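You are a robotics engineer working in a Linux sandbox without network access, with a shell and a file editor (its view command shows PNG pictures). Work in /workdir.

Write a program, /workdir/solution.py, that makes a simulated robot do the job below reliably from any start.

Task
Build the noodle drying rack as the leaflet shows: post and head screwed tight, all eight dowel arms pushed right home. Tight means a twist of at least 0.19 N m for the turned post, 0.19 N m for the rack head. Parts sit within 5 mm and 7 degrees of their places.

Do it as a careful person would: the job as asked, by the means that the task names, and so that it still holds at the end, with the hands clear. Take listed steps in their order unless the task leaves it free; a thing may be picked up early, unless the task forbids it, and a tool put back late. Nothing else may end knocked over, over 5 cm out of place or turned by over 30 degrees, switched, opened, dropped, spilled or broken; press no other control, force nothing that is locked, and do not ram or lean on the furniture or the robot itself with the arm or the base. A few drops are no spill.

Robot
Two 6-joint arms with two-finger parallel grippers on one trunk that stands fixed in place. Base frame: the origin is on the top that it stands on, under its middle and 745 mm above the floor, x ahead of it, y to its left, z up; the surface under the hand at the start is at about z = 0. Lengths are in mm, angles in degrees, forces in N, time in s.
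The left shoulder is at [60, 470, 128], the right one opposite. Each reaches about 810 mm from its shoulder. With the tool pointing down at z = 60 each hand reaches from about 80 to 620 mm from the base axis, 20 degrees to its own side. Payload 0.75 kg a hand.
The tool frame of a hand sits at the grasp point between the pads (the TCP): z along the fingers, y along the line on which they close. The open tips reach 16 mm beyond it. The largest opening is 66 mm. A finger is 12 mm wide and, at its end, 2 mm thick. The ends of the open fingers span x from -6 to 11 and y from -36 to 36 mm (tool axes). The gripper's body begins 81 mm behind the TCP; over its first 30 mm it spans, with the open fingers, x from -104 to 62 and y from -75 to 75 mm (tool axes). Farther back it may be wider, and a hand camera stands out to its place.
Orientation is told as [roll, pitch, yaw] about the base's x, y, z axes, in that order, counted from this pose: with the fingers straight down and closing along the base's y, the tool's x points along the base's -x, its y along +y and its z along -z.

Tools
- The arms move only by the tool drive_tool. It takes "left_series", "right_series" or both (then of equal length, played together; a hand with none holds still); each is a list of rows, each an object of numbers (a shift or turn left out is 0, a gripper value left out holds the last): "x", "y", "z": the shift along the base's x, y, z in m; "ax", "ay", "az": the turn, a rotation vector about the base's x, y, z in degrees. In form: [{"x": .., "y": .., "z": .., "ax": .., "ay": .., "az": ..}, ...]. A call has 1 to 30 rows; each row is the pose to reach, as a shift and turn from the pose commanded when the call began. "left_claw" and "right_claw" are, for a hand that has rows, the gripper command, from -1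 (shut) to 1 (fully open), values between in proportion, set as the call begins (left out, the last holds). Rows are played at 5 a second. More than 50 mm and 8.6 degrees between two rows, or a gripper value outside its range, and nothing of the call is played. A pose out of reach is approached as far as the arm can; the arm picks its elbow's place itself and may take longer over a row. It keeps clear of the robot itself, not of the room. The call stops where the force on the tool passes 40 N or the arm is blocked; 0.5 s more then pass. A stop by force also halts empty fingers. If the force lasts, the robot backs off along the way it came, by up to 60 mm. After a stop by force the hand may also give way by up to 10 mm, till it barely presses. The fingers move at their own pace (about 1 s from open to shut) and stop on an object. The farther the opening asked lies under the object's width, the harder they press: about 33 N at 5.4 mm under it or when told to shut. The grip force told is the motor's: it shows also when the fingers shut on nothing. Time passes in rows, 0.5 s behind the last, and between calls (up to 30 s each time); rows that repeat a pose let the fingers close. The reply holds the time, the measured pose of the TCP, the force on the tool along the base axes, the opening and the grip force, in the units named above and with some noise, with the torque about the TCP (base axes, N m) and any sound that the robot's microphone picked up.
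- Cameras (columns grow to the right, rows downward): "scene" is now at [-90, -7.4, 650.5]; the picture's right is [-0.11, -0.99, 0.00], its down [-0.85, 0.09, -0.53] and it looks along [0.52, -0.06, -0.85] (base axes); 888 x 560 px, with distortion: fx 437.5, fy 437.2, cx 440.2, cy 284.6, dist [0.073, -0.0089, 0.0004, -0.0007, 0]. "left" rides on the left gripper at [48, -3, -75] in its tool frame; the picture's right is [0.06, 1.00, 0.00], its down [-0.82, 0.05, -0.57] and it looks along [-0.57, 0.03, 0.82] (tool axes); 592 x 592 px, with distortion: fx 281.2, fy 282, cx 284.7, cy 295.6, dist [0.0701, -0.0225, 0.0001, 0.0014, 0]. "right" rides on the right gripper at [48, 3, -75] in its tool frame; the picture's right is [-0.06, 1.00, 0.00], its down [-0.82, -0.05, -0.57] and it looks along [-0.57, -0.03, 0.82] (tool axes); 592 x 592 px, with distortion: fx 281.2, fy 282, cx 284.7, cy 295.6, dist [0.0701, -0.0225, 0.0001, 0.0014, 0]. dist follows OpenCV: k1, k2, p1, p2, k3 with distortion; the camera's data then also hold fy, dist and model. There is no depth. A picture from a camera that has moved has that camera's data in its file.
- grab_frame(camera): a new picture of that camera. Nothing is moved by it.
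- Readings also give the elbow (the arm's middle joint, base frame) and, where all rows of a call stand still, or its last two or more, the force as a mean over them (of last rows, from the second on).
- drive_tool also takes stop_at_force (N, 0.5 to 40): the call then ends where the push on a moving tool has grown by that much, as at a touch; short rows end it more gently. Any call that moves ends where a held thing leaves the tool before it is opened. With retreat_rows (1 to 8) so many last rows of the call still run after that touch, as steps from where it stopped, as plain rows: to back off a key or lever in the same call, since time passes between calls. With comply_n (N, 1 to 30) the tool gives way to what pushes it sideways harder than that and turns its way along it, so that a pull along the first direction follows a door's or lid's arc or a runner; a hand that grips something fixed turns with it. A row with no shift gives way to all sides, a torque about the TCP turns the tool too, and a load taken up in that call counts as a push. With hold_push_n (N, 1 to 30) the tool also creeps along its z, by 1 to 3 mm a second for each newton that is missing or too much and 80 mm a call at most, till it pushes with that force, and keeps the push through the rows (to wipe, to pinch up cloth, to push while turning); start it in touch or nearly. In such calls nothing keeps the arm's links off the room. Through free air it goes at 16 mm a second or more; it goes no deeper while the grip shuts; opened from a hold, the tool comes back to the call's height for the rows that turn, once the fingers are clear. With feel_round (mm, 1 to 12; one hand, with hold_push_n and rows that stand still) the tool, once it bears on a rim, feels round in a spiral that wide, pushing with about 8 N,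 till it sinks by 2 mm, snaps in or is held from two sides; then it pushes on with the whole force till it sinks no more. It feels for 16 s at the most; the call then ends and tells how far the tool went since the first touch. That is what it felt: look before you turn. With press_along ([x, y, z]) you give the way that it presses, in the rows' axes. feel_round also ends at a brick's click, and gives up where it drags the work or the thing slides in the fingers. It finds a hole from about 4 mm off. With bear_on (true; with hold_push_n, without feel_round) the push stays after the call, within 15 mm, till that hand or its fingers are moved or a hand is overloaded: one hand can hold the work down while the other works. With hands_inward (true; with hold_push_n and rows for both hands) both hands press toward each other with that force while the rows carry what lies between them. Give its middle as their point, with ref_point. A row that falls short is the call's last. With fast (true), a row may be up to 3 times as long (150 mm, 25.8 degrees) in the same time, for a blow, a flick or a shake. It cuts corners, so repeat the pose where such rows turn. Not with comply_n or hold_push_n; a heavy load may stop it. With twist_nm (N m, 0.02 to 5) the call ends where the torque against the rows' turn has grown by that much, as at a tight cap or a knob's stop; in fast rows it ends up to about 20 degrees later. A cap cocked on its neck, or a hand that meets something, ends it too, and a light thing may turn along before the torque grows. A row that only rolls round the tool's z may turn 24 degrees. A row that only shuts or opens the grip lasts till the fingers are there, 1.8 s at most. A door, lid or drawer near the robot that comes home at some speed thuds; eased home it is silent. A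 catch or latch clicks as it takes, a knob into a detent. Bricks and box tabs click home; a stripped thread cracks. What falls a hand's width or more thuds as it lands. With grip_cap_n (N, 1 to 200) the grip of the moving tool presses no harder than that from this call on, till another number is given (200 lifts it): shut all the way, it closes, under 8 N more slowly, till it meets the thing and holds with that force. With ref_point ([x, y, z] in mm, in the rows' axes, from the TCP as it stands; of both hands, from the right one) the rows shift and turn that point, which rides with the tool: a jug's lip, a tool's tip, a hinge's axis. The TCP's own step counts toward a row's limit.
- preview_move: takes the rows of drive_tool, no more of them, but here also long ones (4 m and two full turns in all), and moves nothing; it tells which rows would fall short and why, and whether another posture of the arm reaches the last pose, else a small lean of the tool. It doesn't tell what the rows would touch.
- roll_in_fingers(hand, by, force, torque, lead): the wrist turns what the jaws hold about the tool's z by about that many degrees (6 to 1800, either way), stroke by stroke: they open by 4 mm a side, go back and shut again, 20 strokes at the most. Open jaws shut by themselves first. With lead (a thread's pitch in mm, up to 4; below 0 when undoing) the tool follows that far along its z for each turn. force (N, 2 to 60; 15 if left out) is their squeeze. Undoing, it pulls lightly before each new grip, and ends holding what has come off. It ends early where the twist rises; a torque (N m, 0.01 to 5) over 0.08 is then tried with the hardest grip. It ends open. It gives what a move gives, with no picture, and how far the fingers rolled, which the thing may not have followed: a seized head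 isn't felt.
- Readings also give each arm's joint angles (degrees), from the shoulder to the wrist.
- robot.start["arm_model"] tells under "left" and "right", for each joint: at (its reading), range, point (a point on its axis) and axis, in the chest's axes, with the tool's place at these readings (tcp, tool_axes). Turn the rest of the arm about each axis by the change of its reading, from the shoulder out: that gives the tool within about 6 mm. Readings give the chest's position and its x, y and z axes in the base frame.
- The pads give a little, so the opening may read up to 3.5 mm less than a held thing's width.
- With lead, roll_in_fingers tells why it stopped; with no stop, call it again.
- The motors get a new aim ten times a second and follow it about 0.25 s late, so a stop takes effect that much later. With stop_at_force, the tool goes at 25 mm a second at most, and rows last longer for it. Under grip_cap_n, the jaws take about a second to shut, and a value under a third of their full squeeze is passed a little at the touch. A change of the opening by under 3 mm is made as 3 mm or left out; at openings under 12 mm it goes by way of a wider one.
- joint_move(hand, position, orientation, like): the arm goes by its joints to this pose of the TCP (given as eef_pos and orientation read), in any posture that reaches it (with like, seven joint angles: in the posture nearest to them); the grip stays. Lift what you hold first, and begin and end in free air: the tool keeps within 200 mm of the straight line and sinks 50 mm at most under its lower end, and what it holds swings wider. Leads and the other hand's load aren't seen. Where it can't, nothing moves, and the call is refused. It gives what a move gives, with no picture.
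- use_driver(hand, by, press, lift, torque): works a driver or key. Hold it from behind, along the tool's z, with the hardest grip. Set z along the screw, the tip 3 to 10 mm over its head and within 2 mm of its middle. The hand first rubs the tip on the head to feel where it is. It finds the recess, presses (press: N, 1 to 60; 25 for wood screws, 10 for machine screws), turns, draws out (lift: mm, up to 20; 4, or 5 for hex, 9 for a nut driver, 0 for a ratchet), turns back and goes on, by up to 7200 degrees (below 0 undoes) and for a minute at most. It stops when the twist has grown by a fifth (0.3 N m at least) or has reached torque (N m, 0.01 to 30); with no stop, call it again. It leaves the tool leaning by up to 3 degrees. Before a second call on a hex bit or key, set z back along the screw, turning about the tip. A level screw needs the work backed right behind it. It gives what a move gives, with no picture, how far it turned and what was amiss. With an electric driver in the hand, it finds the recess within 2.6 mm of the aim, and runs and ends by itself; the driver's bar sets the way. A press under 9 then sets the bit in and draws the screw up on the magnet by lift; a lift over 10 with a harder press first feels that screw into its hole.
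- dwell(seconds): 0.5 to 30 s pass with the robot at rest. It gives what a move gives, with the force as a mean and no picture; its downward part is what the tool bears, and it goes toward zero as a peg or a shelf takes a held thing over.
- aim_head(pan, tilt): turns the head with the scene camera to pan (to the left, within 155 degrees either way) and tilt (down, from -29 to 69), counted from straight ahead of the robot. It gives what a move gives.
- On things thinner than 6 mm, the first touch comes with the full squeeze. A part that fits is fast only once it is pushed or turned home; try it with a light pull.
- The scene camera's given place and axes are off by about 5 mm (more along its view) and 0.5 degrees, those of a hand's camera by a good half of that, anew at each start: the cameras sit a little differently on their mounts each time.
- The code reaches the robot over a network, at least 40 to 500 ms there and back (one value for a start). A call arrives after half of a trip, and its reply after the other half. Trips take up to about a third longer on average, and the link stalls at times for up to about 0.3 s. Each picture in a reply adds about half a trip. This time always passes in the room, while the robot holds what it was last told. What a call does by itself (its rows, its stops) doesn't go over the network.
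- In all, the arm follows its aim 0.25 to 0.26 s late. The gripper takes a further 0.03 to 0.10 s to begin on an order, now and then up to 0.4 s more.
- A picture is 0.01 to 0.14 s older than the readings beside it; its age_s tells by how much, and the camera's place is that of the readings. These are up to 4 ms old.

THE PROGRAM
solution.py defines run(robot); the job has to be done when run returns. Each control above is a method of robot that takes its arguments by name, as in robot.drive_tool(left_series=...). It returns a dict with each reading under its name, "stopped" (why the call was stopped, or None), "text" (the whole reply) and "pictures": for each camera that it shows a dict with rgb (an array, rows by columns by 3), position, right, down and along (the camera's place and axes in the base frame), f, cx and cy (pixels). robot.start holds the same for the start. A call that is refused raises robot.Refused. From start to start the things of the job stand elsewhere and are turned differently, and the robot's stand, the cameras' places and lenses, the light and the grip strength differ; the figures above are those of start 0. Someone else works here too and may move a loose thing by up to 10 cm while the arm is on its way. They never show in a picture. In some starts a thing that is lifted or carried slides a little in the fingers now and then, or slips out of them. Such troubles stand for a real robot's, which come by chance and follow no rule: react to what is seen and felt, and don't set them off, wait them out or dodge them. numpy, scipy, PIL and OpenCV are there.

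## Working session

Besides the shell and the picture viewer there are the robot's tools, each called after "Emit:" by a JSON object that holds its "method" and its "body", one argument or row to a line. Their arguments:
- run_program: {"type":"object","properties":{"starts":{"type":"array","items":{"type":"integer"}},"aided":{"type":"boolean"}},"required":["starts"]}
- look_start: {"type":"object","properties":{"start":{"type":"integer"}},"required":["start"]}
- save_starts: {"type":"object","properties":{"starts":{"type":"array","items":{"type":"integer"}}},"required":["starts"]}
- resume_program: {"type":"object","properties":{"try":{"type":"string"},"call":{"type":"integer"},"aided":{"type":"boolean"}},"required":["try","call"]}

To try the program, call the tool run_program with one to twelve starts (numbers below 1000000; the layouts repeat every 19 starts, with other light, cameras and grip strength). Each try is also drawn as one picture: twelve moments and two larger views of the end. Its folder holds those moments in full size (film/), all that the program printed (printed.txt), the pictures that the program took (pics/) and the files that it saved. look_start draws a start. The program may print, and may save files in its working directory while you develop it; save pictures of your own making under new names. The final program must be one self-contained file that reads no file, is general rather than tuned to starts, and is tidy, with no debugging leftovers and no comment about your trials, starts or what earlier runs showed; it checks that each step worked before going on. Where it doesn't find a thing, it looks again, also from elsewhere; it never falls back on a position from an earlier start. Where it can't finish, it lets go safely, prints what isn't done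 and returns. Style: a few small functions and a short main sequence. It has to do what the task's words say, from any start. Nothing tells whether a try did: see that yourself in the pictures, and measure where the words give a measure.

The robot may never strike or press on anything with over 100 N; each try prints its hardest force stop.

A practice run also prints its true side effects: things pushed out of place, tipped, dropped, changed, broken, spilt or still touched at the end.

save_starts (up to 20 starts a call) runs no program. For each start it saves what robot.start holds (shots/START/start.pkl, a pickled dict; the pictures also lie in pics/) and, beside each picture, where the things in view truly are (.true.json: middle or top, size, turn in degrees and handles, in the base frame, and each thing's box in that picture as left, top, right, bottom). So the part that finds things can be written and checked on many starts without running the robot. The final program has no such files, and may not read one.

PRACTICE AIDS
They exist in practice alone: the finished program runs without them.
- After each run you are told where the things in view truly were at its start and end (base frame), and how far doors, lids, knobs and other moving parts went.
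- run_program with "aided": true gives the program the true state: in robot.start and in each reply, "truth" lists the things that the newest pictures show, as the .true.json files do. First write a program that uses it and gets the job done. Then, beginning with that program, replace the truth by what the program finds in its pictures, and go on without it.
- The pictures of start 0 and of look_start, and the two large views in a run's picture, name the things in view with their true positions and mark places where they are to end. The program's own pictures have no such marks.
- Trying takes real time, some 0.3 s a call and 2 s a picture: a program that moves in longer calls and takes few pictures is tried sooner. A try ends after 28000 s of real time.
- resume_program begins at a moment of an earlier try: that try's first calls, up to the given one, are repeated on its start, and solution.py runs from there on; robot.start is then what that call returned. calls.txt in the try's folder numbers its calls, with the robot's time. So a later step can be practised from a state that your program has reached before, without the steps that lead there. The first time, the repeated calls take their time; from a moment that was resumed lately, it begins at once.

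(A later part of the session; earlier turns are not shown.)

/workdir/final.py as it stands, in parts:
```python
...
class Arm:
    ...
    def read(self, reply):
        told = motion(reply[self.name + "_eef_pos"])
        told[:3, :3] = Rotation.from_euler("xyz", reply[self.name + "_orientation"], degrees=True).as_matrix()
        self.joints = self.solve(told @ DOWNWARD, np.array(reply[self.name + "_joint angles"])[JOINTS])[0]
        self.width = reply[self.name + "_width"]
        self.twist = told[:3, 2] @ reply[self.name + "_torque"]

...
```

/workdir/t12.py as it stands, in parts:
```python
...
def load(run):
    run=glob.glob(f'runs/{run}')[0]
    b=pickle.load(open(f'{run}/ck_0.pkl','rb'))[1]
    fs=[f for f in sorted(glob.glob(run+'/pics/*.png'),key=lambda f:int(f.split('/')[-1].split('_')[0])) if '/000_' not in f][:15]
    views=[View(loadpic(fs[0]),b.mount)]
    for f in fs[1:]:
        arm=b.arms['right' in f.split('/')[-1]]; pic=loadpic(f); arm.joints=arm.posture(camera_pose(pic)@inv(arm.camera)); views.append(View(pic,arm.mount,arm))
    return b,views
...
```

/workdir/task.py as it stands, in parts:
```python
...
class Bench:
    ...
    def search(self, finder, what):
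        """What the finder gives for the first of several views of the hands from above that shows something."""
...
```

```bash
cd /workdir && for s in 10 13 3; do echo == $s; grep -h -E "push|spokes|T dowel arm.* r " runs/038_start$s/printed.txt | cut -c1-230 | tail -60; done
```

```text
== 10
[600]      T dowel arm [256, 138, 217] yaw -90 tilt 23 [209, 226] r 98.0 az 91
[600]      T dowel arm [255, -97, 212] yaw 90 tilt 14 [203, 220] r 137.0 az -91
[604]      T dowel arm [258, -93, 216] yaw 91 tilt 15 [208, 223] r 133.0 az -90
[613]      T dowel arm [260, 142, 217] yaw -90 tilt 19 [208, 225] r 98.0 az 91
[613]      T dowel arm [190, 112, 214] yaw -44 tilt 15 [203, 225] r 98.3 az 136
[613]      T dowel arm [333, -23, 214] yaw -43 tilt 15 [203, 225] r 98.4 az -43
[613]      T dowel arm [268, -89, 219] yaw 92 tilt 17 [212, 227] r 133.2 az -87
[617]      T dowel arm [265, -89, 215] yaw 92 tilt 16 [207, 223] r 133.1 az -88
[629]      T dowel arm [265, -62, 215] yaw 92 tilt 17 [206, 225] r 106.1 az -88
[631]     push 0 [  0.5 -21.3] [  3.4 -19.9]
[632]     push 4 [  1.1 -21.5] [  4.  -21.4]
[633]     push 8 [  1.7 -21.6] [  4.  -21.5]
[634]     push 0 [  1.6 -21.5] [  2.9 -21.8]
[645]     spokes [260.4  40.3 201.6] [(91, 0.75, 0.3), (136, 0.96, 0.6), (-89, 0.72, 1.4), (-44, 0.96, 1.2)]
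[646]      T dowel arm [258, 142, 214] yaw -88 tilt 15 [203, 225] r 98.0 az 92
[646]      T dowel arm [264, -55, 214] yaw 92 tilt 15 [203, 225] r 99.0 az -88
[655]     spokes [260.3  40.4 201.8] [(92, 0.69, 0.3), (137, 0.94, 0.6), (-88, 0.61, 1.1), (-43, 0.94, 0.9)]
[673]     spokes [257.7  37.4 201.5] [(0, 0.6, 1.6), (135, 1.0, 0.1), (180, 0.59, -0.1), (-45, 0.95, 2.0)]
[674]      T dowel arm [160, 41, 214] yaw 0 tilt 15 [203, 225] r 99.0 az 180
[674]      T dowel arm [357, 41, 214] yaw 0 tilt 15 [203, 225] r 98.0 az 0
[674]      T dowel arm [329, -29, 214] yaw 135 tilt 15 [203, 225] r 99.0 az -45
[683]     spokes [257.4  37.4 201.8] [(0, 0.85, 0.8), (135, 0.91, 0.4), (-180, 0.85, 0.4), (-45, 0.89, 1.1)]
[706]      T dowel arm [256, 179, 215] yaw -90 tilt 16 [207, 223] r 138.0 az 91
[710]      T dowel arm [258, 171, 217] yaw -90 tilt 16 [210, 225] r 130.0 az 90
[719]      T dowel arm [257, 144, 217] yaw -89 tilt 15 [209, 225] r 103.0 az 91
[724]      T dowel arm [258, 138, 218] yaw -90 tilt 15 [210, 225] r 98.0 az 91
[742]      T dowel arm [260, -96, 217] yaw 90 tilt 14 [209, 225] r 136.0 az -90
[745]      T dowel arm [259, -91, 218] yaw 90 tilt 15 [210, 225] r 131.0 az -90
[754]      T dowel arm [259, -63, 218] yaw 90 tilt 15 [210, 225] r 103.0 az -90
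[756]     push 0 [  1.1 -21.1] [  0.7 -21.5]
[757]     push 4 [  1.2 -21.3] [  1.7 -21.4]
[758]     push 8 [  2.1 -21.2] [  2.5 -22.1]
[759]     push 0 [  1.6 -21.2] [  2.3 -22.1]
[770]     spokes [258.3  37.6 201.5] [(0, 0.68, 1.3), (90, 0.66, 0.6), (135, 1.0, 0.3), (180, 0.57, -0.3), (-90, 0.84, 1.3), (-45, 0.91, 1.8)]
[771]      T dowel arm [260, 139, 214] yaw -91 tilt 15 [203, 225] r 98.0 az 89
[771]      T dowel arm [261, -58, 214] yaw 91 tilt 15 [203, 225] r 99.0 az -89
[780]     spokes [258.1  37.5 201.8] [(0, 0.88, 1.1), (90, 0.72, 0.5), (135, 0.89, 0.8), (-180, 0.83, 1.1), (-90, 0.66, 0.6), (-45, 0.92, 1.3)]
[798]     spokes [256.3  37.1 201.5] [(0, 0.67, 2.1), (45, 0.93, 1.5), (135, 0.99, 0.6), (-180, 0.57, -0.1), (-135, 0.64, 0.1), (-45, 0.95, 1.8)]
[799]      T dowel arm [187, -29, 214] yaw 44 tilt 15 [203, 225] r 98.3 az -135
[799]      T dowel arm [326, 110, 214] yaw 45 tilt 15 [203, 225] r 98.3 az 45
[799]      T dowel arm [356, 40, 214] yaw -180 tilt 15 [203, 225] r 99.0 az 0
[808]     spokes [256.1  37.  201.9] [(0, 0.87, 1.0), (45, 0.92, 1.0), (135, 0.91, 0.6), (180, 0.84, 0.8), (-135, 0.79, 1.0), (-45, 0.9, 0.9)]
[831]      T dowel arm [256, 177, 214] yaw -90 tilt 45 [205, 223] r 137.0 az 90
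[835]      T dowel arm [257, 171, 217] yaw -90 tilt 45 [209, 226] r 131.0 az 90
[844]      T dowel arm [257, 142, 217] yaw -90 tilt 45 [208, 226] r 102.0 az 90
[849]      T dowel arm [258, 138, 218] yaw -90 tilt 45 [209, 226] r 98.0 az 89
[867]      T dowel arm [357, 40, 214] yaw 180 tilt 15 [203, 225] r 99.0 az 0
[867]      T dowel arm [259, -96, 216] yaw -90 tilt 13 [208, 223] r 136.0 az -90
[870]      T dowel arm [258, -93, 216] yaw -90 tilt 13 [209, 223] r 133.0 az -90
[879]      T dowel arm [258, -65, 218] yaw -90 tilt 13 [210, 225] r 105.0 az -90
[881]     push 0 [  1.3 -21.2] [  0.6 -21. ]
[882]     push 4 [  3.4 -21.5] [  3.4 -21.5]
[883]     push 8 [  4.2 -21.6] [  4.  -21.7]
[884]     push 0 [  1.8 -21.5] [  2.7 -21.8]
[895]     spokes [257.7  36.3 201.5] [(0, 0.77, 2.2), (45, 0.78, 1.9), (90, 0.7, 0.4), (135, 1.0, 0.6), (180, 0.61, 0.4), (-135, 0.64, 0.0), (-90, 0.87, 1.2), (-45, 0.9, 1.7)]
[896]      T dowel arm [260, 138, 214] yaw -91 tilt 45 [202, 227] r 99.0 az 89
[896]      T dowel arm [190, 110, 214] yaw -46 tilt 15 [203, 225] r 99.0 az 134
[896]      T dowel arm [160, 39, 214] yaw 0 tilt 15 [203, 225] r 99.0 az 180
[896]      T dowel arm [328, 110, 214] yaw 45 tilt 15 [203, 225] r 99.0 az 46
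[905]     spokes [257.5  36.3 201.8] [(0, 0.92, 1.5), (45, 0.88, 1.2), (90, 0.74, 1.6), (135, 0.98, 0.8), (180, 0.85, 0.9), (-135, 0.8, 1.1), (-90, 0.7, 0.7), (-45, 0.91, 1.2)]
== 13
[374]      T dowel arm [280, -156, 217] yaw 92 tilt 11 [210, 225] r 102.0 az -88
[376]     push 0 [  2.4 -21.9] [  0.4 -20.8]
[377]     push 4 [  2.6 -22. ] [  1.7 -20.6]
[378]     push 8 [  3.7 -21.8] [  3.1 -21.1]
[379]     push 0 [  3.6 -21.9] [  2.3 -21. ]
[390]     spokes [274.2 -48.6 201.5] [(92, 0.71, 1.8), (-88, 0.98, 1.3)]
[391]      T dowel arm [276, 44, 214] yaw -88 tilt 15 [203, 225] r 98.0 az 91
[391]      T dowel arm [282, -152, 214] yaw 92 tilt 15 [203, 225] r 98.1 az -88
[400]     spokes [274.8 -48.5 201.1] [(92, 0.64, 1.8), (-88, 0.81, 1.1)]
[417]     spokes [273.5 -50.  201.5] [(134, 1.0, 0.0), (-46, 0.97, 1.4)]
[418]      T dowel arm [211, 17, 214] yaw -47 tilt 15 [203, 225] r 98.4 az 133
[418]      T dowel arm [345, -126, 214] yaw 134 tilt 15 [203, 225] r 97.6 az -47
[427]     spokes [273.9 -49.9 201.2] [(133, 0.97, 0.5), (-47, 0.91, 0.8)]
[448]      T dowel arm [282, 79, 217] yaw -92 tilt 10 [210, 224] r 134.1 az 88
[465]      T dowel arm [280, 44, 218] yaw -91 tilt 11 [211, 225] r 99.0 az 89
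[483]      T dowel arm [273, -191, 213] yaw 88 tilt 7 [206, 220] r 136.1 az -92
[487]      T dowel arm [273, -188, 217] yaw 89 tilt 7 [210, 224] r 133.1 az -92
[497]      T dowel arm [275, -159, 218] yaw 89 tilt 8 [211, 225] r 104.0 az -92
[499]     push 0 [  2.1 -22.2] [  0.4 -20.8]
[500]     push 4 [  3.9 -22.5] [  2.6 -20.9]
[501]     push 8 [  5.  -22.7] [  2.8 -20.9]
[502]     push 0 [  3.6 -22.7] [  0.6 -20.8]
[513]     spokes [273.9 -50.2 201.4] [(89, 0.84, 0.0), (134, 1.0, -0.4), (-91, 0.94, 1.4), (-46, 0.97, 0.7)]
[514]      T dowel arm [281, 43, 214] yaw -91 tilt 15 [203, 225] r 98.0 az 88
[514]      T dowel arm [276, -154, 214] yaw 89 tilt 15 [203, 225] r 99.0 az -91
[523]     spokes [274.4 -50.1 201.2] [(88, 0.7, 1.0), (133, 0.93, 1.0), (-92, 0.69, 1.7), (-47, 0.9, 1.0)]
[541]     spokes [274.3 -51.7 201.4] [(0, 0.57, 2.0), (135, 1.0, -0.8), (-180, 0.73, -0.9), (-45, 0.95, 1.6)]
[542]      T dowel arm [209, 13, 214] yaw -44 tilt 15 [203, 225] r 98.3 az 135
[542]      T dowel arm [180, -57, 214] yaw 0 tilt 15 [203, 225] r 98.0 az 180
[542]      T dowel arm [377, -56, 214] yaw -179 tilt 15 [203, 225] r 99.0 az 1
[542]      T dowel arm [349, -126, 214] yaw 136 tilt 15 [203, 225] r 99.0 az -44
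[551]     spokes [274.5 -51.8 201.3] [(0, 0.81, 0.7), (135, 0.96, 0.6), (180, 0.89, 1.2), (-45, 0.93, 1.5)]
[572]      T dowel arm [280, 77, 216] yaw -90 tilt 11 [209, 224] r 134.0 az 89
[575]      T dowel arm [278, 75, 216] yaw -90 tilt 11 [209, 223] r 132.0 az 90
[584]      T dowel arm [278, 45, 217] yaw -90 tilt 11 [210, 224] r 102.0 az 90
[589]      T dowel arm [278, 41, 218] yaw -90 tilt 11 [210, 225] r 98.0 az 90
[606]      T dowel arm [277, -193, 214] yaw 90 tilt 5 [207, 220] r 136.0 az -90
[610]      T dowel arm [280, -189, 218] yaw 91 tilt 4 [211, 224] r 132.0 az -89
[620]      T dowel arm [279, -160, 217] yaw 91 tilt 5 [211, 224] r 103.0 az -89
[622]     push 0 [  2.1 -20.9] [  0.5 -21. ]
[623]     push 4 [  3.6 -21.2] [  1.8 -21.1]
[624]     push 8 [  4.2 -21.3] [  2.5 -21.8]
[625]     push 0 [  3.1 -21.7] [  1.5 -21.7]
[636]     spokes [275.3 -52.1 201.4] [(1, 0.57, 2.1), (91, 0.71, 0.9), (136, 1.0, -0.8), (-179, 0.67, -0.7), (-89, 0.92, 0.9), (-44, 0.95, 1.5)]
[637]      T dowel arm [279, 41, 214] yaw -89 tilt 15 [203, 225] r 98.0 az 90
[637]      T dowel arm [280, -155, 214] yaw 91 tilt 15 [203, 225] r 98.0 az -89
[646]     spokes [275.6 -52.1 201.3] [(0, 0.83, 1.0), (90, 0.73, 1.5), (135, 0.96, 0.9), (-180, 0.86, 1.9), (-90, 0.76, 1.1), (-45, 0.92, 1.7)]
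[664]     spokes [273.5 -49.7 201.4] [(44, 0.68, 2.3), (134, 1.0, 0.5), (179, 0.71, -0.7), (-136, 0.71, 1.3), (-46, 0.97, 1.0), (-1, 0.56, 2.3)]
[665]      T dowel arm [179, -52, 214] yaw -1 tilt 15 [203, 225] r 98.0 az 178
[665]      T dowel arm [206, -123, 214] yaw 44 tilt 15 [203, 225] r 98.3 az -136
[665]      T dowel arm [348, 13, 214] yaw -136 tilt 15 [203, 225] r 98.3 az 44
[665]      T dowel arm [376, -57, 214] yaw 179 tilt 15 [203, 225] r 99.0 az -1
[674]     spokes [273.6 -49.7 201.4] [(43, 0.85, 0.8), (133, 0.97, 0.8), (178, 0.87, 1.4), (-137, 0.83, 1.4), (-47, 0.88, 1.2), (-2, 0.83, 1.2)]
[707]      T dowel arm [280, 48, 217] yaw -91 tilt 12 [209, 224] r 103.0 az 88
[747]     push 0 [  2.3 -21. ] [  0.3 -20.1]
[748]     push 4 [  3.8 -21.4] [  2.2 -21.1]
[749]     push 8 [  3.6 -21.5] [  2.8 -21.2]
[750]     push 0 [  2.9 -21.8] [  0.6 -20.8]
[761]     spokes [274.  -50.  201.4] [(43, 0.74, 2.4), (88, 0.78, 0.7), (133, 1.0, 0.1), (178, 0.73, -1.2), (-137, 0.76, 1.4), (-92, 0.9, 1.4), (-47, 0.95, 1.0), (-2, 0.53, 2.2)]
[771]     spokes [274.2 -50.  201.3] [(43, 0.87, 1.1), (88, 0.77, 0.7), (133, 0.97, 1.0), (178, 0.86, 2.1), (-137, 0.87, 2.0), (-92, 0.74, 1.9), (-47, 0.94, 1.6), (-2, 0.85, 1.6)]
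== 3
[534]      T dowel arm [223, -87, 218] yaw 90 tilt 10 [211, 225] r 103.0 az -90
[536]     push 0 [  2.5 -22.7] [  0.7 -22.4]
[537]     push 4 [  2.7 -22.6] [  3.  -23.2]
[538]     push 8 [  3.1 -23.1] [  3.2 -23.3]
[539]     push 0 [  2.7 -23.5] [  2.1 -23. ]
[550]     spokes [219.3  23.8 201.4] [(45, 0.95, 1.4), (90, 1.0, 0.5), (-135, 0.94, 0.6), (-90, 1.0, 0.6)]
[560]     spokes [219.2  23.6 201.7] [(44, 0.89, 0.2), (89, 0.81, 0.1), (-136, 0.87, 0.6), (-91, 0.62, 0.3)]
[578]     spokes [221.   23.4 201.4] [(1, 0.68, 1.4), (46, 0.89, 1.3), (-179, 0.6, -0.1), (-134, 1.0, -0.1)]
[579]      T dowel arm [324, 18, 214] yaw -179 tilt 15 [203, 225] r 99.0 az 1
[579]      T dowel arm [127, 14, 214] yaw 2 tilt 15 [203, 225] r 98.0 az -179
[579]      T dowel arm [157, -55, 214] yaw 47 tilt 15 [203, 225] r 98.3 az -134
[588]     spokes [220.9  23.4 201.7] [(1, 0.82, 0.4), (46, 0.9, 0.2), (-179, 0.82, 0.2), (-134, 0.89, 0.2)]
[610]      T dowel arm [223, 153, 213] yaw 91 tilt 11 [205, 220] r 137.0 az 91
[614]      T dowel arm [223, 149, 216] yaw 91 tilt 11 [209, 224] r 133.0 az 91
[626]      T dowel arm [231, 145, 215] yaw 89 tilt 13 [207, 223] r 136.0 az 89
[626]      T dowel arm [300, 77, 214] yaw -137 tilt 15 [203, 225] r 99.0 az 43
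[626]      T dowel arm [327, 7, 214] yaw 179 tilt 15 [203, 225] r 99.0 az -1
[626]      T dowel arm [130, 10, 214] yaw 0 tilt 15 [203, 225] r 98.0 az 179
[626]      T dowel arm [158, -60, 214] yaw 45 tilt 15 [203, 225] r 98.3 az -135
[629]      T dowel arm [232, 141, 215] yaw 89 tilt 13 [207, 223] r 132.1 az 88
[638]      T dowel arm [232, 112, 218] yaw 88 tilt 13 [210, 225] r 103.1 az 88
[643]      T dowel arm [231, 107, 218] yaw 89 tilt 12 [211, 225] r 98.0 az 88
[660]      T dowel arm [226, -128, 217] yaw 89 tilt 12 [210, 224] r 137.0 az -91
[663]      T dowel arm [225, -124, 217] yaw 88 tilt 12 [210, 225] r 133.0 az -91
[672]      T dowel arm [226, -95, 217] yaw 89 tilt 12 [209, 225] r 104.0 az -91
[674]     push 0 [  1.4 -21.7] [  0.9 -21.9]
[675]     push 4 [  2.5 -21.7] [  2.8 -22.1]
[676]     push 8 [  3.2 -22.7] [  3.6 -22.9]
[677]     push 0 [  2.2 -23.2] [  2.6 -22.9]
[688]     spokes [225.1  16.2 201.3] [(44, 0.95, 1.2), (89, 0.96, 1.1), (179, 0.59, -1.7), (-136, 0.99, 0.5), (-91, 0.97, 0.7), (-1, 0.66, 1.6)]
[689]      T dowel arm [232, 108, 214] yaw 89 tilt 15 [203, 225] r 99.0 az 88
[689]      T dowel arm [228, -89, 214] yaw 90 tilt 15 [203, 225] r 98.0 az -91
[698]     spokes [225.   16.1 201.6] [(44, 0.87, 0.4), (89, 0.76, 0.7), (179, 0.78, 0.6), (-136, 0.91, 0.4), (-91, 0.61, 0.0), (-1, 0.79, 0.5)]
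[715]     spokes [222.7  20.6 201.4] [(4, 0.86, 2.1), (49, 0.98, 1.6), (139, 0.99, 0.8), (-176, 0.59, 0.2), (-131, 0.99, 0.5), (-41, 0.93, 1.4)]
[716]      T dowel arm [292, 87, 214] yaw 48 tilt 15 [203, 225] r 97.7 az 48
[716]      T dowel arm [325, 19, 214] yaw -177 tilt 15 [203, 225] r 98.1 az 3
[716]      T dowel arm [300, -52, 214] yaw 138 tilt 15 [203, 225] r 98.4 az -42
[716]      T dowel arm [152, 78, 214] yaw -41 tilt 15 [203, 225] r 98.6 az 140
[716]      T dowel arm [128, 7, 214] yaw 4 tilt 15 [203, 225] r 99.2 az -176
[716]      T dowel arm [162, -61, 214] yaw 49 tilt 15 [203, 225] r 99.2 az -131
[725]     spokes [222.5  20.6 201.7] [(4, 0.88, 0.1), (49, 0.94, 0.6), (139, 0.9, 0.3), (-176, 0.81, 0.3), (-131, 0.9, 0.3), (-41, 0.76, 0.5)]
[747]      T dowel arm [219, 150, 215] yaw 94 tilt 12 [208, 223] r 136.2 az 93
[750]      T dowel arm [219, 145, 218] yaw 94 tilt 12 [210, 225] r 131.2 az 93
[759]      T dowel arm [221, 118, 218] yaw 93 tilt 12 [210, 225] r 104.2 az 93
[764]      T dowel arm [221, 112, 218] yaw 93 tilt 12 [211, 225] r 98.2 az 94
[782]      T dowel arm [233, -123, 213] yaw -87 tilt 12 [206, 221] r 137.1 az -87
[786]      T dowel arm [234, -119, 218] yaw -87 tilt 12 [211, 225] r 133.2 az -87
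[798]      T dowel arm [152, 81, 214] yaw -41 tilt 15 [203, 225] r 99.9 az 139
[798]      T dowel arm [128, 10, 214] yaw 4 tilt 15 [203, 225] r 99.1 az -177
[798]      T dowel arm [161, -58, 214] yaw 48 tilt 15 [203, 225] r 98.4 az -132
[801]      T dowel arm [233, -119, 214] yaw -87 tilt 14 [206, 222] r 134.1 az -87
[810]      T dowel arm [232, -88, 217] yaw -87 tilt 13 [210, 225] r 103.1 az -87
[812]     push 0 [  1.6 -22.3] [  1.4 -21.7]
[813]     push 4 [  1.9 -22.2] [  3.7 -21.9]
[814]     push 8 [  1.5 -23. ] [  4.4 -22.4]
[815]     push 0 [  1.5 -23.3] [  2.4 -22.4]
[826]     spokes [223.   21.9 201.4] [(3, 0.7, 1.8), (48, 0.96, 1.7), (93, 0.99, 0.8), (138, 1.0, 0.4), (-177, 0.58, 0.2), (-132, 0.96, 0.4), (-87, 0.99, 0.7), (-42, 0.93, 1.5)]
[827]      T dowel arm [223, 113, 214] yaw 92 tilt 15 [203, 225] r 98.1 az 92
[827]      T dowel arm [233, -83, 214] yaw -87 tilt 15 [203, 225] r 98.2 az -86
[836]     spokes [222.8  21.8 201.7] [(3, 0.87, 0.3), (48, 0.93, 0.7), (93, 0.82, 0.3), (138, 0.93, 0.4), (-177, 0.81, 0.7), (-132, 0.95, 0.5), (-87, 0.59, 0.1), (-42, 0.77, 0.8)]
```

```bash
cd /workdir && ls; ls runs | sed 's/_start.*//' | uniq | tr '\n' ' '; echo; grep -h -o -E "push [0-9]+" runs/*/printed.txt | sort | uniq -c; ls shots/0 shots/0/pics; python - <<'E'
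import json,glob
f=sorted(glob.glob('shots/0/pics/*scene*.true.json'))[0]
d=json.load(open(f)); 
print(type(d)); 
for t in (d if isinstance(d,list) else d.items()): print(str(t)[:400])
E
```

```text
__pycache__
arms.py
arms_old.py
ba.py
build.py
core.py
debug.py
dev.py
ed.py
errm.py
exp.py
exp_old.py
final.py
geo.py
kin.py
mk.sh
mont.py
old
pfr.py
pics
plot.py
runs
sfm.py
shots
solution.py
start0
sumr.py
t1.py
t10.py
t11.py
t12.py
t13.py
t14.py
t15.py
t16.py
t17.py
t18.py
t19.py
t2.py
t20.py
t21.py
t3.py
t4.py
t5.py
t6.py
t7.py
t8.py
t9.py
t_c.py
t_c2.py
t_c3.py
t_c4.py
t_c5.py
t_c6.py
t_cal.py
t_dow.py
t_f.py
t_find.py
t_head.py
t_k.py
t_lay.py
t_leaf.py
t_plan.py
t_plan2.py
t_prof.py
task.py
v
vis.py
x1.py
x2.py
x3.py
002 003 004 005 006 007 008 009 010 011 012 013 014 015 016 017 018 019 020 021 022 023 024 025 026 027 028 029 030 031 032 033 034 035 037 038 039 
    134 push 0
     67 push 4
     67 push 8
shots/0:
pics
start.pkl

shots/0/pics:
000_left.json
000_left.png
000_left.true.json
000_right.json
000_right.png
000_right.true.json
000_scene.json
000_scene.png
000_scene.true.json
<class 'dict'>
('time_s', 0.0)
('things', [{'name': 'noodle rack foot', 'centre': [260.0, 13.0, 20.0], 'size': [190.0, 190.0, 40.0], 'yaw': 165.0, 'tilt': 0, 'foot_top_z': [0.0, 40.0], 'box': [349, 262, 465, 367]}, {'name': 'dowel arm', 'centre': [190.0, 326.0, 20.0], 'size': [150.0, 12.0, 12.0], 'yaw': 6.0, 'tilt': 10, 'foot_top_z': [13.0, 27.0], 'box': [190, 326, 207, 423]}, {'name': 'dowel arm', 'centre': [195.0, 283.0, 20.0
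```

```bash
cd /workdir && grep -l -E "push (1[0-9]|2[0-9]|3[0-9])" runs/*/printed.txt | head; f=$(grep -l -E "push (1[5-9]|2[0-9]|3[0-9])" runs/*/printed.txt | head -1); [ -n "$f" ] && grep -E -A3 "push " $f | cut -c1-200 | head -60
```

```text
(no output)
```

```bash
cd /workdir && cp solution.py old/solution_039.py && cat > solution.py <<'E'
import numpy as np
def show(robot, tag):
    robot.grab_frame(camera="scene")
    r = robot.dwell(seconds=0.6)
    T = r.get("truth") or []
    hd = [t for t in T if t["name"] == "rack head"]
    ds = [t for t in T if t["name"] == "dowel arm" and t["centre"][2] > 150]
    print(tag, "F", r["left_wrist_force"], r["right_wrist_force"], "y", r["left_eef_pos"][1], r["right_eef_pos"][1],
          "head", [(t["centre"], t["tilt"]) for t in hd], [(t["centre"], t["foot_top_z"]) for t in ds],
          "apart", np.linalg.norm(np.subtract(ds[0]["centre"], ds[1]["centre"])).round(1) if len(ds) == 2 else None)
def run(robot):
    show(robot, "start")
    n = 0
    for i in range(9):
        r = robot.drive_tool(left_series=[{"y": -0.0015}, {"y": -0.003}], right_series=[{"y": 0.0015}, {"y": 0.003}])
        print(r["stopped"], [l for l in r["text"].split("\n") if "sound" in l or "click" in l])
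        show(robot, f"push {3 * (i + 1)}")
        if r["stopped"]:
            break
        n += 1
    k = n * 0.003 + 0.006
    robot.drive_tool(left_series=[{"y": k * s} for s in (0.25, 0.5, 0.75, 1)], right_series=[{"y": -k * s} for s in (0.25, 0.5, 0.75, 1)])
    show(robot, "relaxed")
    robot.drive_tool(left_series=[{}] * 5, right_series=[{}] * 5, left_claw=-0.2, right_claw=-0.2)
    show(robot, "open")
E
sed -n 374,381p runs/038_start13/calls.txt
```

```text
374 590.0 s drive_tool
375 591.0 s drive_tool
376 592.0 s drive_tool
377 592.9 s drive_tool
378 594.1 s drive_tool
379 595.1 s drive_tool
380 596.0 s drive_tool
381 597.0 s drive_tool
```

Emit:
{"method": "resume_program", "body": {
  "try": "038_start13",
  "call": 378,
  "aided": true
}}

```text
start 13: the program ran to its end; ended at 622 s after 35 calls; force stops 0; side effects: none; picture: runs/040_start13/film.png
truly, at the start (base frame, mm): noodle rack foot middle [276.0, -54.0, 20.0], turned 167.0 degrees; dowel arm middle [275.0, 274.0, 20.0], turned 4.0 degrees; dowel arm middle [279.0, 231.0, 20.0], turned 4.0 degrees; dowel arm middle [282.0, 188.0, 20.0], turned 4.0 degrees; dowel arm middle [285.0, 143.0, 20.0], turned 4.0 degrees; dowel arm middle [278.0, -255.0, 20.0], turned 18.0 degrees; dowel arm middle [291.0, -295.0, 20.0], turned 18.0 degrees; dowel arm middle [305.0, -336.0, 20.0], turned 18.0 degrees; dowel arm middle [318.0, -377.0, 20.0], turned 18.0 degrees; turned post middle [307.0, 332.0, 23.0], turned -27.0 degrees; rack head middle [447.0, -243.0, 28.0], turned -173.0 degrees; dowel rest middle [280.0, 209.0, 10.0], turned -86.0 degrees; dowel rest middle [298.0, -317.0, 10.0], turned -72.0 degrees
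truly, at the end (base frame, mm): noodle rack foot middle [275.0, -42.0, 20.0], turned 156.0 degrees; dowel arm middle [275.0, 274.0, 20.0], turned 4.0 degrees; dowel arm middle [279.0, 231.0, 20.0], turned 4.0 degrees; dowel arm middle [282.0, 188.0, 20.0], turned 4.0 degrees; dowel arm middle [267.0, 68.0, 205.0], turned -86.0 degrees; dowel arm middle [278.0, -152.0, 207.0], turned 90.0 degrees; dowel arm middle [291.0, -295.0, 20.0], turned 18.0 degrees; dowel arm middle [305.0, -336.0, 20.0], turned 18.0 degrees; dowel arm middle [318.0, -377.0, 20.0], turned 18.0 degrees; turned post middle [275.0, -42.0, 121.0], turned 67.0 degrees; rack head middle [275.0, -42.0, 229.0], turned -177.0 degrees; dowel rest middle [280.0, 209.0, 10.0], turned -86.0 degrees; dowel rest middle [298.0, -317.0, 10.0], turned -72.0 degrees
start F [-3.9, 19.2, -2.8] [-6.5, -19.3, -5.0] y 70.4 -179.8 head [([279.0, -54.0, 229.0], 0)] [([277.0, 44.0, 218.0], [210.0, 225.0]), ([282.0, -152.0, 216.0], [208.0, 224.0])] apart 196.1
None []
push 3 F [-6.4, 23.0, -4.6] [-6.7, -21.5, -5.1] y 68.4 -179.1 head [([280.0, -54.0, 229.0], 0)] [([278.0, 44.0, 217.0], [209.0, 225.0]), ([285.0, -152.0, 217.0], [209.0, 224.0])] apart 196.1
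None []
push 6 F [-6.2, 21.2, -5.1] [-5.5, -22.2, -4.4] y 65.0 -177.5 head [([282.0, -52.0, 229.0], 0)] [([279.0, 46.0, 218.0], [210.0, 225.0]), ([286.0, -150.0, 216.0], [208.0, 224.0])] apart 196.1
None []
push 9 F [-6.5, 22.7, -5.4] [-6.4, -23.2, -3.6] y 62.9 -176.1 head [([284.0, -51.0, 229.0], 0)] [([280.0, 47.0, 218.0], [210.0, 225.0]), ([288.0, -149.0, 216.0], [208.0, 225.0])] apart 196.2
None []
push 12 F [-5.8, 22.6, -4.9] [-5.2, -22.8, -4.6] y 60.2 -173.7 head [([285.0, -49.0, 229.0], 0)] [([280.0, 48.0, 218.0], [210.0, 225.0]), ([290.0, -147.0, 217.0], [209.0, 225.0])] apart 195.3
None []
push 15 F [-5.7, 21.6, -3.9] [-5.1, -24.1, -4.1] y 58.0 -171.7 head [([286.0, -48.0, 229.0], 0)] [([281.0, 50.0, 218.0], [210.0, 225.0]), ([291.0, -146.0, 217.0], [208.0, 225.0])] apart 196.3
None []
push 18 F [-5.8, 22.6, -4.7] [-4.2, -23.8, -4.3] y 54.7 -168.7 head [([287.0, -46.0, 229.0], 0)] [([281.0, 51.0, 218.0], [210.0, 225.0]), ([291.0, -144.0, 216.0], [208.0, 225.0])] apart 195.3
None []
push 21 F [-5.6, 23.4, -4.5] [-4.9, -24.0, -4.0] y 50.8 -166.2 head [([287.0, -46.0, 229.0], 0)] [([281.0, 52.0, 218.0], [210.0, 225.0]), ([291.0, -144.0, 216.0], [207.0, 225.0])] apart 196.3
None []
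push 24 F [-5.1, 22.3, -4.7] [-5.1, -24.9, -4.4] y 48.6 -162.9 head [([287.0, -46.0, 229.0], 0)] [([281.0, 52.0, 218.0], [210.0, 225.0]), ([291.0, -144.0, 216.0], [207.0, 225.0])] apart 196.3
None []
push 27 F [-5.9, 23.4, -6.1] [-4.1, -24.5, -3.8] y 45.3 -159.5 head [([287.0, -46.0, 229.0], 0)] [([281.0, 52.0, 218.0], [210.0, 225.0]), ([291.0, -144.0, 216.0], [207.0, 225.0])] apart 196.3
relaxed F [7.0, -11.4, 3.3] [8.2, 8.2, 1.9] y 61.1 -167.8 head [([275.0, -42.0, 229.0], 0)] [([267.0, 68.0, 215.0], [205.0, 225.0]), ([278.0, -151.0, 218.0], [210.0, 226.0])] apart 219.3
open F [5.2, -6.0, 0.0] [1.7, 2.5, 2.2] y 61.0 -167.8 head [([275.0, -42.0, 229.0], 0)] [([267.0, 68.0, 205.0], [185.0, 226.0]), ([278.0, -152.0, 207.0], [189.0, 226.0])] apart 220.3
```

```bash
cd /workdir && tail -48 runs/039_start107/calls.txt | tr '\n' ';'; cat > solution.py <<'E'
import numpy as np
def run(robot):
    robot.grab_frame(camera="scene")
    r = robot.dwell(seconds=0.5)
    T = r.get("truth") or []
    hd = [t for t in T if t["name"] == "rack head"][0]
    print("F", r["left_wrist_force"], r["right_wrist_force"], r["left_width"], r["right_width"], hd["centre"], hd["tilt"], r["left_eef_pos"], r["right_eef_pos"])
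    for t in T:
        if t["name"] == "dowel arm":
            d = np.subtract(t["centre"], hd["centre"])
            print(round(np.degrees(np.arctan2(d[1], d[0]))), round(np.hypot(*d[:2]), 1), t["centre"], t["foot_top_z"], end=" | ")
E
```

```text
864 1299.7 s drive_tool;865 1300.6 s drive_tool;866 1302.4 s drive_tool;867 1305.3 s drive_tool;868 1306.1 s joint_move;869 1308.2 s drive_tool;870 1311.4 s drive_tool;871 1312.2 s joint_move;872 1312.2 s grab_frame;873 1317.0 s drive_tool;874 1317.7 s joint_move;875 1317.8 s grab_frame;876 1321.8 s drive_tool;877 1322.6 s joint_move;878 1327.0 s drive_tool;879 1327.8 s joint_move;880 1327.9 s grab_frame;881 1332.3 s drive_tool;882 1333.1 s joint_move;883 1341.4 s drive_tool;884 1342.2 s joint_move;885 1343.8 s drive_tool;886 1343.9 s grab_frame;887 1345.7 s drive_tool;888 1347.3 s drive_tool;889 1348.1 s drive_tool;890 1348.8 s drive_tool;891 1349.8 s drive_tool;892 1351.0 s drive_tool;893 1351.9 s drive_tool;894 1354.0 s drive_tool;895 1354.8 s drive_tool;896 1355.8 s drive_tool;897 1356.8 s drive_tool;898 1358.2 s drive_tool;899 1363.4 s drive_tool;900 1364.2 s joint_move;901 1364.2 s grab_frame;902 1369.0 s drive_tool;903 1369.8 s joint_move;904 1369.9 s grab_frame;905 1373.9 s drive_tool;906 1374.7 s joint_move;907 1378.9 s drive_tool;908 1379.7 s joint_move;909 1379.8 s grab_frame;910 1384.2 s drive_tool;911 1385.0 s joint_move;
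```

```bash
cd /workdir && ls runs/038_start13/pics | tail -8; ls runs/039_start107/pics | tail -4; ls runs/038_start13 | grep inspect | tail -3; cat t21.py
```

```text
785_right.json
785_right.png
802_scene.json
802_scene.png
805_left.json
805_left.png
810_right.json
810_right.png
946_left.json
946_left.png
951_right.json
951_right.png
d_646_inspect.pkl
d_674_inspect.pkl
d_771_inspect.pkl
from t_c import *
import debug,sys,time,task; debug.patch_views()
class B: pass
for a in sys.argv[1:]:
    run,n=a.split(':')
    if n=='i':
        for name,views,rack in debug.undump(run,'*_inspect'):
            t=time.time(); debug.fix(rack); print(name)
            r=Rack(views[0],loose(views[0],FOOT)[0],{POST,HEAD})
            fit(views,r.features(),[v.play for v in views[1:]],reaches=(10,6,4,3)); r.find_spokes(views); print('%.0fs'%(time.time()-t))
        continue
    for name,scene,view,rack in debug.undump(run,f'{n}_sight'):
        debug.fix(rack); b=B(); b.rack=rack; b.look=lambda:scene; arm=view.arm; arm.look=lambda:view; arm.load=debug.shape_named(arm.load.name)
        print(name)
        try: sight(b,arm)
        except Trouble as t: print(t)
```

```bash
cd /workdir && cat > t22.py <<'E'
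import re,glob,sys,numpy as np
for f in sorted(glob.glob(f'runs/{sys.argv[1]}_*/printed.txt')):
    L=open(f).read().split('\n'); print(f); 
    sp=[(i,l) for i,l in enumerate(L) if ' spokes ' in l]
    rows=[]
    for (i,l),(j,m) in zip(sp,sp[1:]+[(10**9,'[0] ')]):
        n=int(re.match(r'\[(\d+)\]',l)[1]); n2=int(re.match(r'\[(\d+)\]',m)[1])
        prev=[int(re.match(r'\[(\d+)\]',x)[1]) for k,x in sp if k<i][-1:] 
        if not prev or not 7<=n-prev[0]<=12 or (7<=n2-n<=10): continue
        s=eval(l[l.index('[(' ):]) if '[(' in l else []
        out=[]
        for a,su,g in s:
            for b,sv,h in s:
                if abs((a-b)%360-180)<6 and -20<a<=160: out.append(f'{a:4d}:{g+h:4.1f}({max(g,h):3.1f})')
        if out: print('  ',n,*out)
    T={}
    for l in L:
        m=re.search(r'T dowel arm \[(-?\d+), (-?\d+), (\d+)\].* r ([\d.]+) az',l)
        if m and int(m[3])==214 and float(m[4])<104: T.setdefault(round(float(m[4])*2)/2,0); T[round(float(m[4])*2)/2]+=1
    print('   truth r',sorted(T.items()))
E
python t22.py 038
```

```text
runs/038_start10/printed.txt
   500   90: 1.4(0.7)
   534  135: 0.9(0.6)
   655   92: 1.4(1.1)  137: 1.5(0.9)
   683    0: 1.2(0.8)  135: 1.5(1.1)
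   780    0: 2.2(1.1)   90: 1.1(0.6)  135: 2.1(1.3)
   808    0: 1.8(1.0)   45: 2.0(1.0)  135: 1.5(0.9)
   905    0: 2.4(1.5)   45: 2.3(1.2)   90: 2.3(1.6)  135: 2.0(1.2)
   truth r [(97.5, 1), (98.0, 5), (98.5, 5), (99.0, 10)]
runs/038_start13/printed.txt
   400   92: 2.9(1.8)
   427  133: 1.3(0.8)
   523   88: 2.7(1.7)  133: 2.0(1.0)
   551    0: 1.9(1.2)  135: 2.1(1.5)
   646    0: 2.9(1.9)   90: 2.6(1.5)  135: 2.6(1.7)
   674   43: 2.2(1.4)  133: 2.0(1.2)   -2: 2.6(1.4)
   771   43: 3.1(2.0)   88: 2.6(1.9)  133: 2.6(1.6)   -2: 3.7(2.1)
   truth r [(97.5, 1), (98.0, 7), (98.5, 4), (99.0, 4)]
runs/038_start14/printed.txt
   390   88:-0.1(0.0)
   417   46:-0.1(0.4)
   536   44: 0.3(0.5)   89:-0.3(0.1)
   565    1: 0.3(0.8)   46:-0.1(0.3)
   663    1: 0.6(1.0)   46:-0.2(0.2)   91: 0.5(0.5)
   691   45: 0.2(0.3)  135: 0.1(0.5)    0: 0.1(0.6)
   802   40: 0.3(0.4)  130: 0.0(0.3)   -5:-0.6(0.0)
   896   40: 0.5(0.5)   85:-0.3(-0.1)  130: 0.4(0.5)   -5:-0.1(0.3)
   truth r [(97.5, 3), (98.0, 15), (98.5, 15), (99.0, 3), (99.5, 1)]
runs/038_start16/printed.txt
   385   90:-0.2(-0.0)
   414  133: 0.8(0.8)
   528   87:-0.7(0.1)  132: 1.6(1.0)
   557  132: 0.8(0.5)   -3:-0.1(0.1)
   652   86: 0.1(0.2)  131: 0.7(0.6)   -4: 0.2(0.5)
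   681    0:-0.1(0.4)   45: 0.6(0.4)  135: 0.4(0.5)
   789    0: 0.0(0.3)   45: 1.1(0.7)   90:-0.4(-0.2)  135: 0.4(0.4)
   truth r [(97.5, 3), (98.0, 9), (98.5, 8), (99.0, 9)]
runs/038_start17/printed.txt
   468   91: 1.4(1.0)
   495  135: 1.2(0.7)
   592   90: 0.8(0.4)  135: 1.5(0.8)
   622    0: 1.6(0.9)  135: 0.9(0.5)
   719    0: 1.6(0.9)   90:-0.6(-0.0)  135: 1.0(0.6)
   748   -1: 1.0(0.9)   44: 1.6(0.8)  134: 1.0(0.6)
   878   42: 2.1(1.2)   87: 0.9(0.6)  132: 1.4(0.8)   -3: 1.4(0.9)
   truth r [(97.5, 2), (98.0, 10), (98.5, 10), (99.0, 8)]
runs/038_start18/printed.txt
   389   99: 0.9(1.1)
   418  135: 0.8(0.5)
   531   90: 1.4(1.1)  135: 1.5(0.8)
   561    0: 1.4(1.1)  135: 1.4(0.8)
   654   89: 1.1(0.8)  134: 2.0(1.0)   -1: 1.6(1.0)
   683   45: 1.9(1.1)  135: 1.1(0.6)    0: 1.8(1.3)
   777   45: 2.4(1.3)   90: 1.6(0.9)  135: 1.7(0.9)    0: 2.1(1.3)
   truth r [(97.5, 3), (98.0, 9), (98.5, 5), (99.0, 7)]
runs/038_start3/printed.txt
   436   90: 0.5(0.4)
   464   45: 0.8(0.5)
   560   44: 0.8(0.6)   89: 0.4(0.3)
   588    1: 0.6(0.4)   46: 0.4(0.2)
   698   44: 0.8(0.4)   89: 0.7(0.7)   -1: 1.1(0.6)
   725    4: 0.4(0.3)   49: 0.9(0.6)  139: 0.8(0.5)
   836    3: 1.0(0.7)   48: 1.2(0.7)   93: 0.4(0.3)  138: 1.2(0.8)
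   truth r [(97.5, 1), (98.0, 7), (98.5, 7), (99.0, 8), (100.0, 1)]
runs/038_start8/printed.txt
   450   86: 2.7(1.7)
   479   51: 2.0(1.0)
   573   52: 2.6(1.4)   97: 1.5(0.8)
   602    3: 1.7(0.9)   48: 1.8(1.1)
   713    3: 2.2(1.3)   48: 2.4(1.4)   93: 3.1(1.9)
   741    0: 1.3(0.7)   45: 1.7(1.1)  135: 2.1(1.2)
   838    1: 1.7(1.0)   46: 2.4(1.3)   91: 0.6(0.7)  136: 2.6(1.5)
   truth r [(98.0, 10), (98.5, 7), (99.0, 5)]
```

```bash
cd /workdir && cp old/solution_039.py solution.py && cat mont.py; sed -n 86,125p runs/039_start102/calls.txt | tr '\n' ';'; ls runs/039_start102/pics/*.png | sed 's/.*\///' | sort -n | sed -n 18,75p | tr '\n' ' '
```

```text
import sys
from PIL import Image, ImageDraw
def mont(files,out,cols=3,scale=1.0,crop=None):
    ims=[]
    for f in files:
        im=Image.open(f).convert('RGB') if isinstance(f,str) else Image.fromarray(f)
        if crop: im=im.crop(crop)
        if scale!=1: im=im.resize((int(im.width*scale),int(im.height*scale)),Image.LANCZOS)
        if isinstance(f,str): ImageDraw.Draw(im).text((3,3),f.split('/')[-1],fill=(0,255,0))
        ims.append(im)
    w=max(i.width for i in ims);h=max(i.height for i in ims)
    cols=min(cols,len(ims))
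    m=Image.new('RGB',(w*cols,h*((len(ims)+cols-1)//cols)))
    for k,i in enumerate(ims): m.paste(i,((k%cols)*w,(k//cols)*h))
    m.save(out)
if __name__=='__main__':
    import argparse
    p=argparse.ArgumentParser();p.add_argument('files',nargs='+');p.add_argument('-c',type=int,default=3);p.add_argument('-s',type=float,default=1);p.add_argument('-o',default='/workdir/v/a.png');p.add_argument('--crop',default=None)
    a=p.parse_args()
    mont(a.files,a.o,a.c,a.s,tuple(map(int,a.crop.split(','))) if a.crop else None)
86 164.5 s drive_tool;87 165.2 s drive_tool;88 166.8 s drive_tool;89 167.8 s drive_tool;90 168.8 s drive_tool;91 171.2 s drive_tool;92 176.2 s drive_tool;93 176.9 s joint_move;94 177.0 s grab_frame;95 186.7 s drive_tool;96 187.4 s joint_move;97 187.8 s grab_frame;98 192.2 s drive_tool;99 192.9 s joint_move;100 195.3 s drive_tool;101 195.3 s grab_frame;102 197.8 s drive_tool;103 197.9 s grab_frame;104 199.0 s drive_tool;105 199.7 s drive_tool;106 200.7 s drive_tool;107 202.3 s drive_tool;108 203.1 s drive_tool;109 204.0 s drive_tool;110 205.6 s drive_tool;111 207.0 s drive_tool;112 209.6 s drive_tool;113 216.2 s drive_tool;114 221.3 s drive_tool;115 222.1 s joint_move;116 223.7 s drive_tool;117 224.4 s drive_tool;118 224.5 s grab_frame;119 224.6 s grab_frame;120 227.1 s drive_tool;121 227.9 s drive_tool;122 227.9 s grab_frame;123 228.0 s grab_frame;124 230.3 s drive_tool;125 231.0 s drive_tool;063_right.png 067_scene.png 072_left.png 074_left.png 091_scene.png 092_scene.png 096_left.png 102_left.png 104_left.png 114_scene.png 118_left.png 122_left.png 125_left.png 142_scene.png 143_left.png 146_scene.png 147_left.png 150_scene.png 151_left.png 159_scene.png 160_left.png 168_scene.png 173_left.png 236_scene.png 237_scene.png 240_right.png 244_right.png 246_right.png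 252_scene.png 255_right.png 259_right.png 261_right.png 276_scene.png 277_right.png 279_scene.png 280_right.png 288_scene.png 289_right.png 295_scene.png 300_left.png 359_scene.png 360_scene.png 363_left.png 368_right.png 373_left.png 378_left.png 380_left.png 390_scene.png 391_left.png 394_scene.png 395_left.png 403_scene.png 404_left.png 409_right.png 413_right.png 415_right.png 427_scene.png 428_right.png 
```

```bash
cd /workdir && p=runs/039_start102/pics && python mont.py $p/092_scene.png $p/096_left.png $p/102_left.png $p/104_left.png $p/114_scene.png $p/118_left.png $p/122_left.png $p/125_left.png $p/237_scene.png $p/240_right.png $p/244_right.png $p/246_right.png $p/252_scene.png $p/255_right.png $p/259_right.png $p/261_right.png -c 4 -s 0.5; sed -n 62,96p runs/039_start102/calls.txt | tr '\n' ';'
```

```text
62 124.8 s drive_tool;63 125.6 s drive_tool;64 126.5 s drive_tool;65 127.7 s drive_tool;66 128.5 s drive_tool;67 130.1 s drive_tool;68 130.8 s drive_tool;69 132.8 s drive_tool;70 133.8 s drive_tool;71 135.2 s drive_tool;72 140.6 s drive_tool;73 141.3 s joint_move;74 141.4 s grab_frame;75 143.0 s grab_frame;76 152.1 s drive_tool;77 152.9 s joint_move;78 153.2 s grab_frame;79 156.9 s drive_tool;80 157.6 s joint_move;81 160.0 s drive_tool;82 160.8 s drive_tool;83 160.8 s grab_frame;84 163.3 s drive_tool;85 163.3 s grab_frame;86 164.5 s drive_tool;87 165.2 s drive_tool;88 166.8 s drive_tool;89 167.8 s drive_tool;90 168.8 s drive_tool;91 171.2 s drive_tool;92 176.2 s drive_tool;93 176.9 s joint_move;94 177.0 s grab_frame;95 186.7 s drive_tool;96 187.4 s joint_move;
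```

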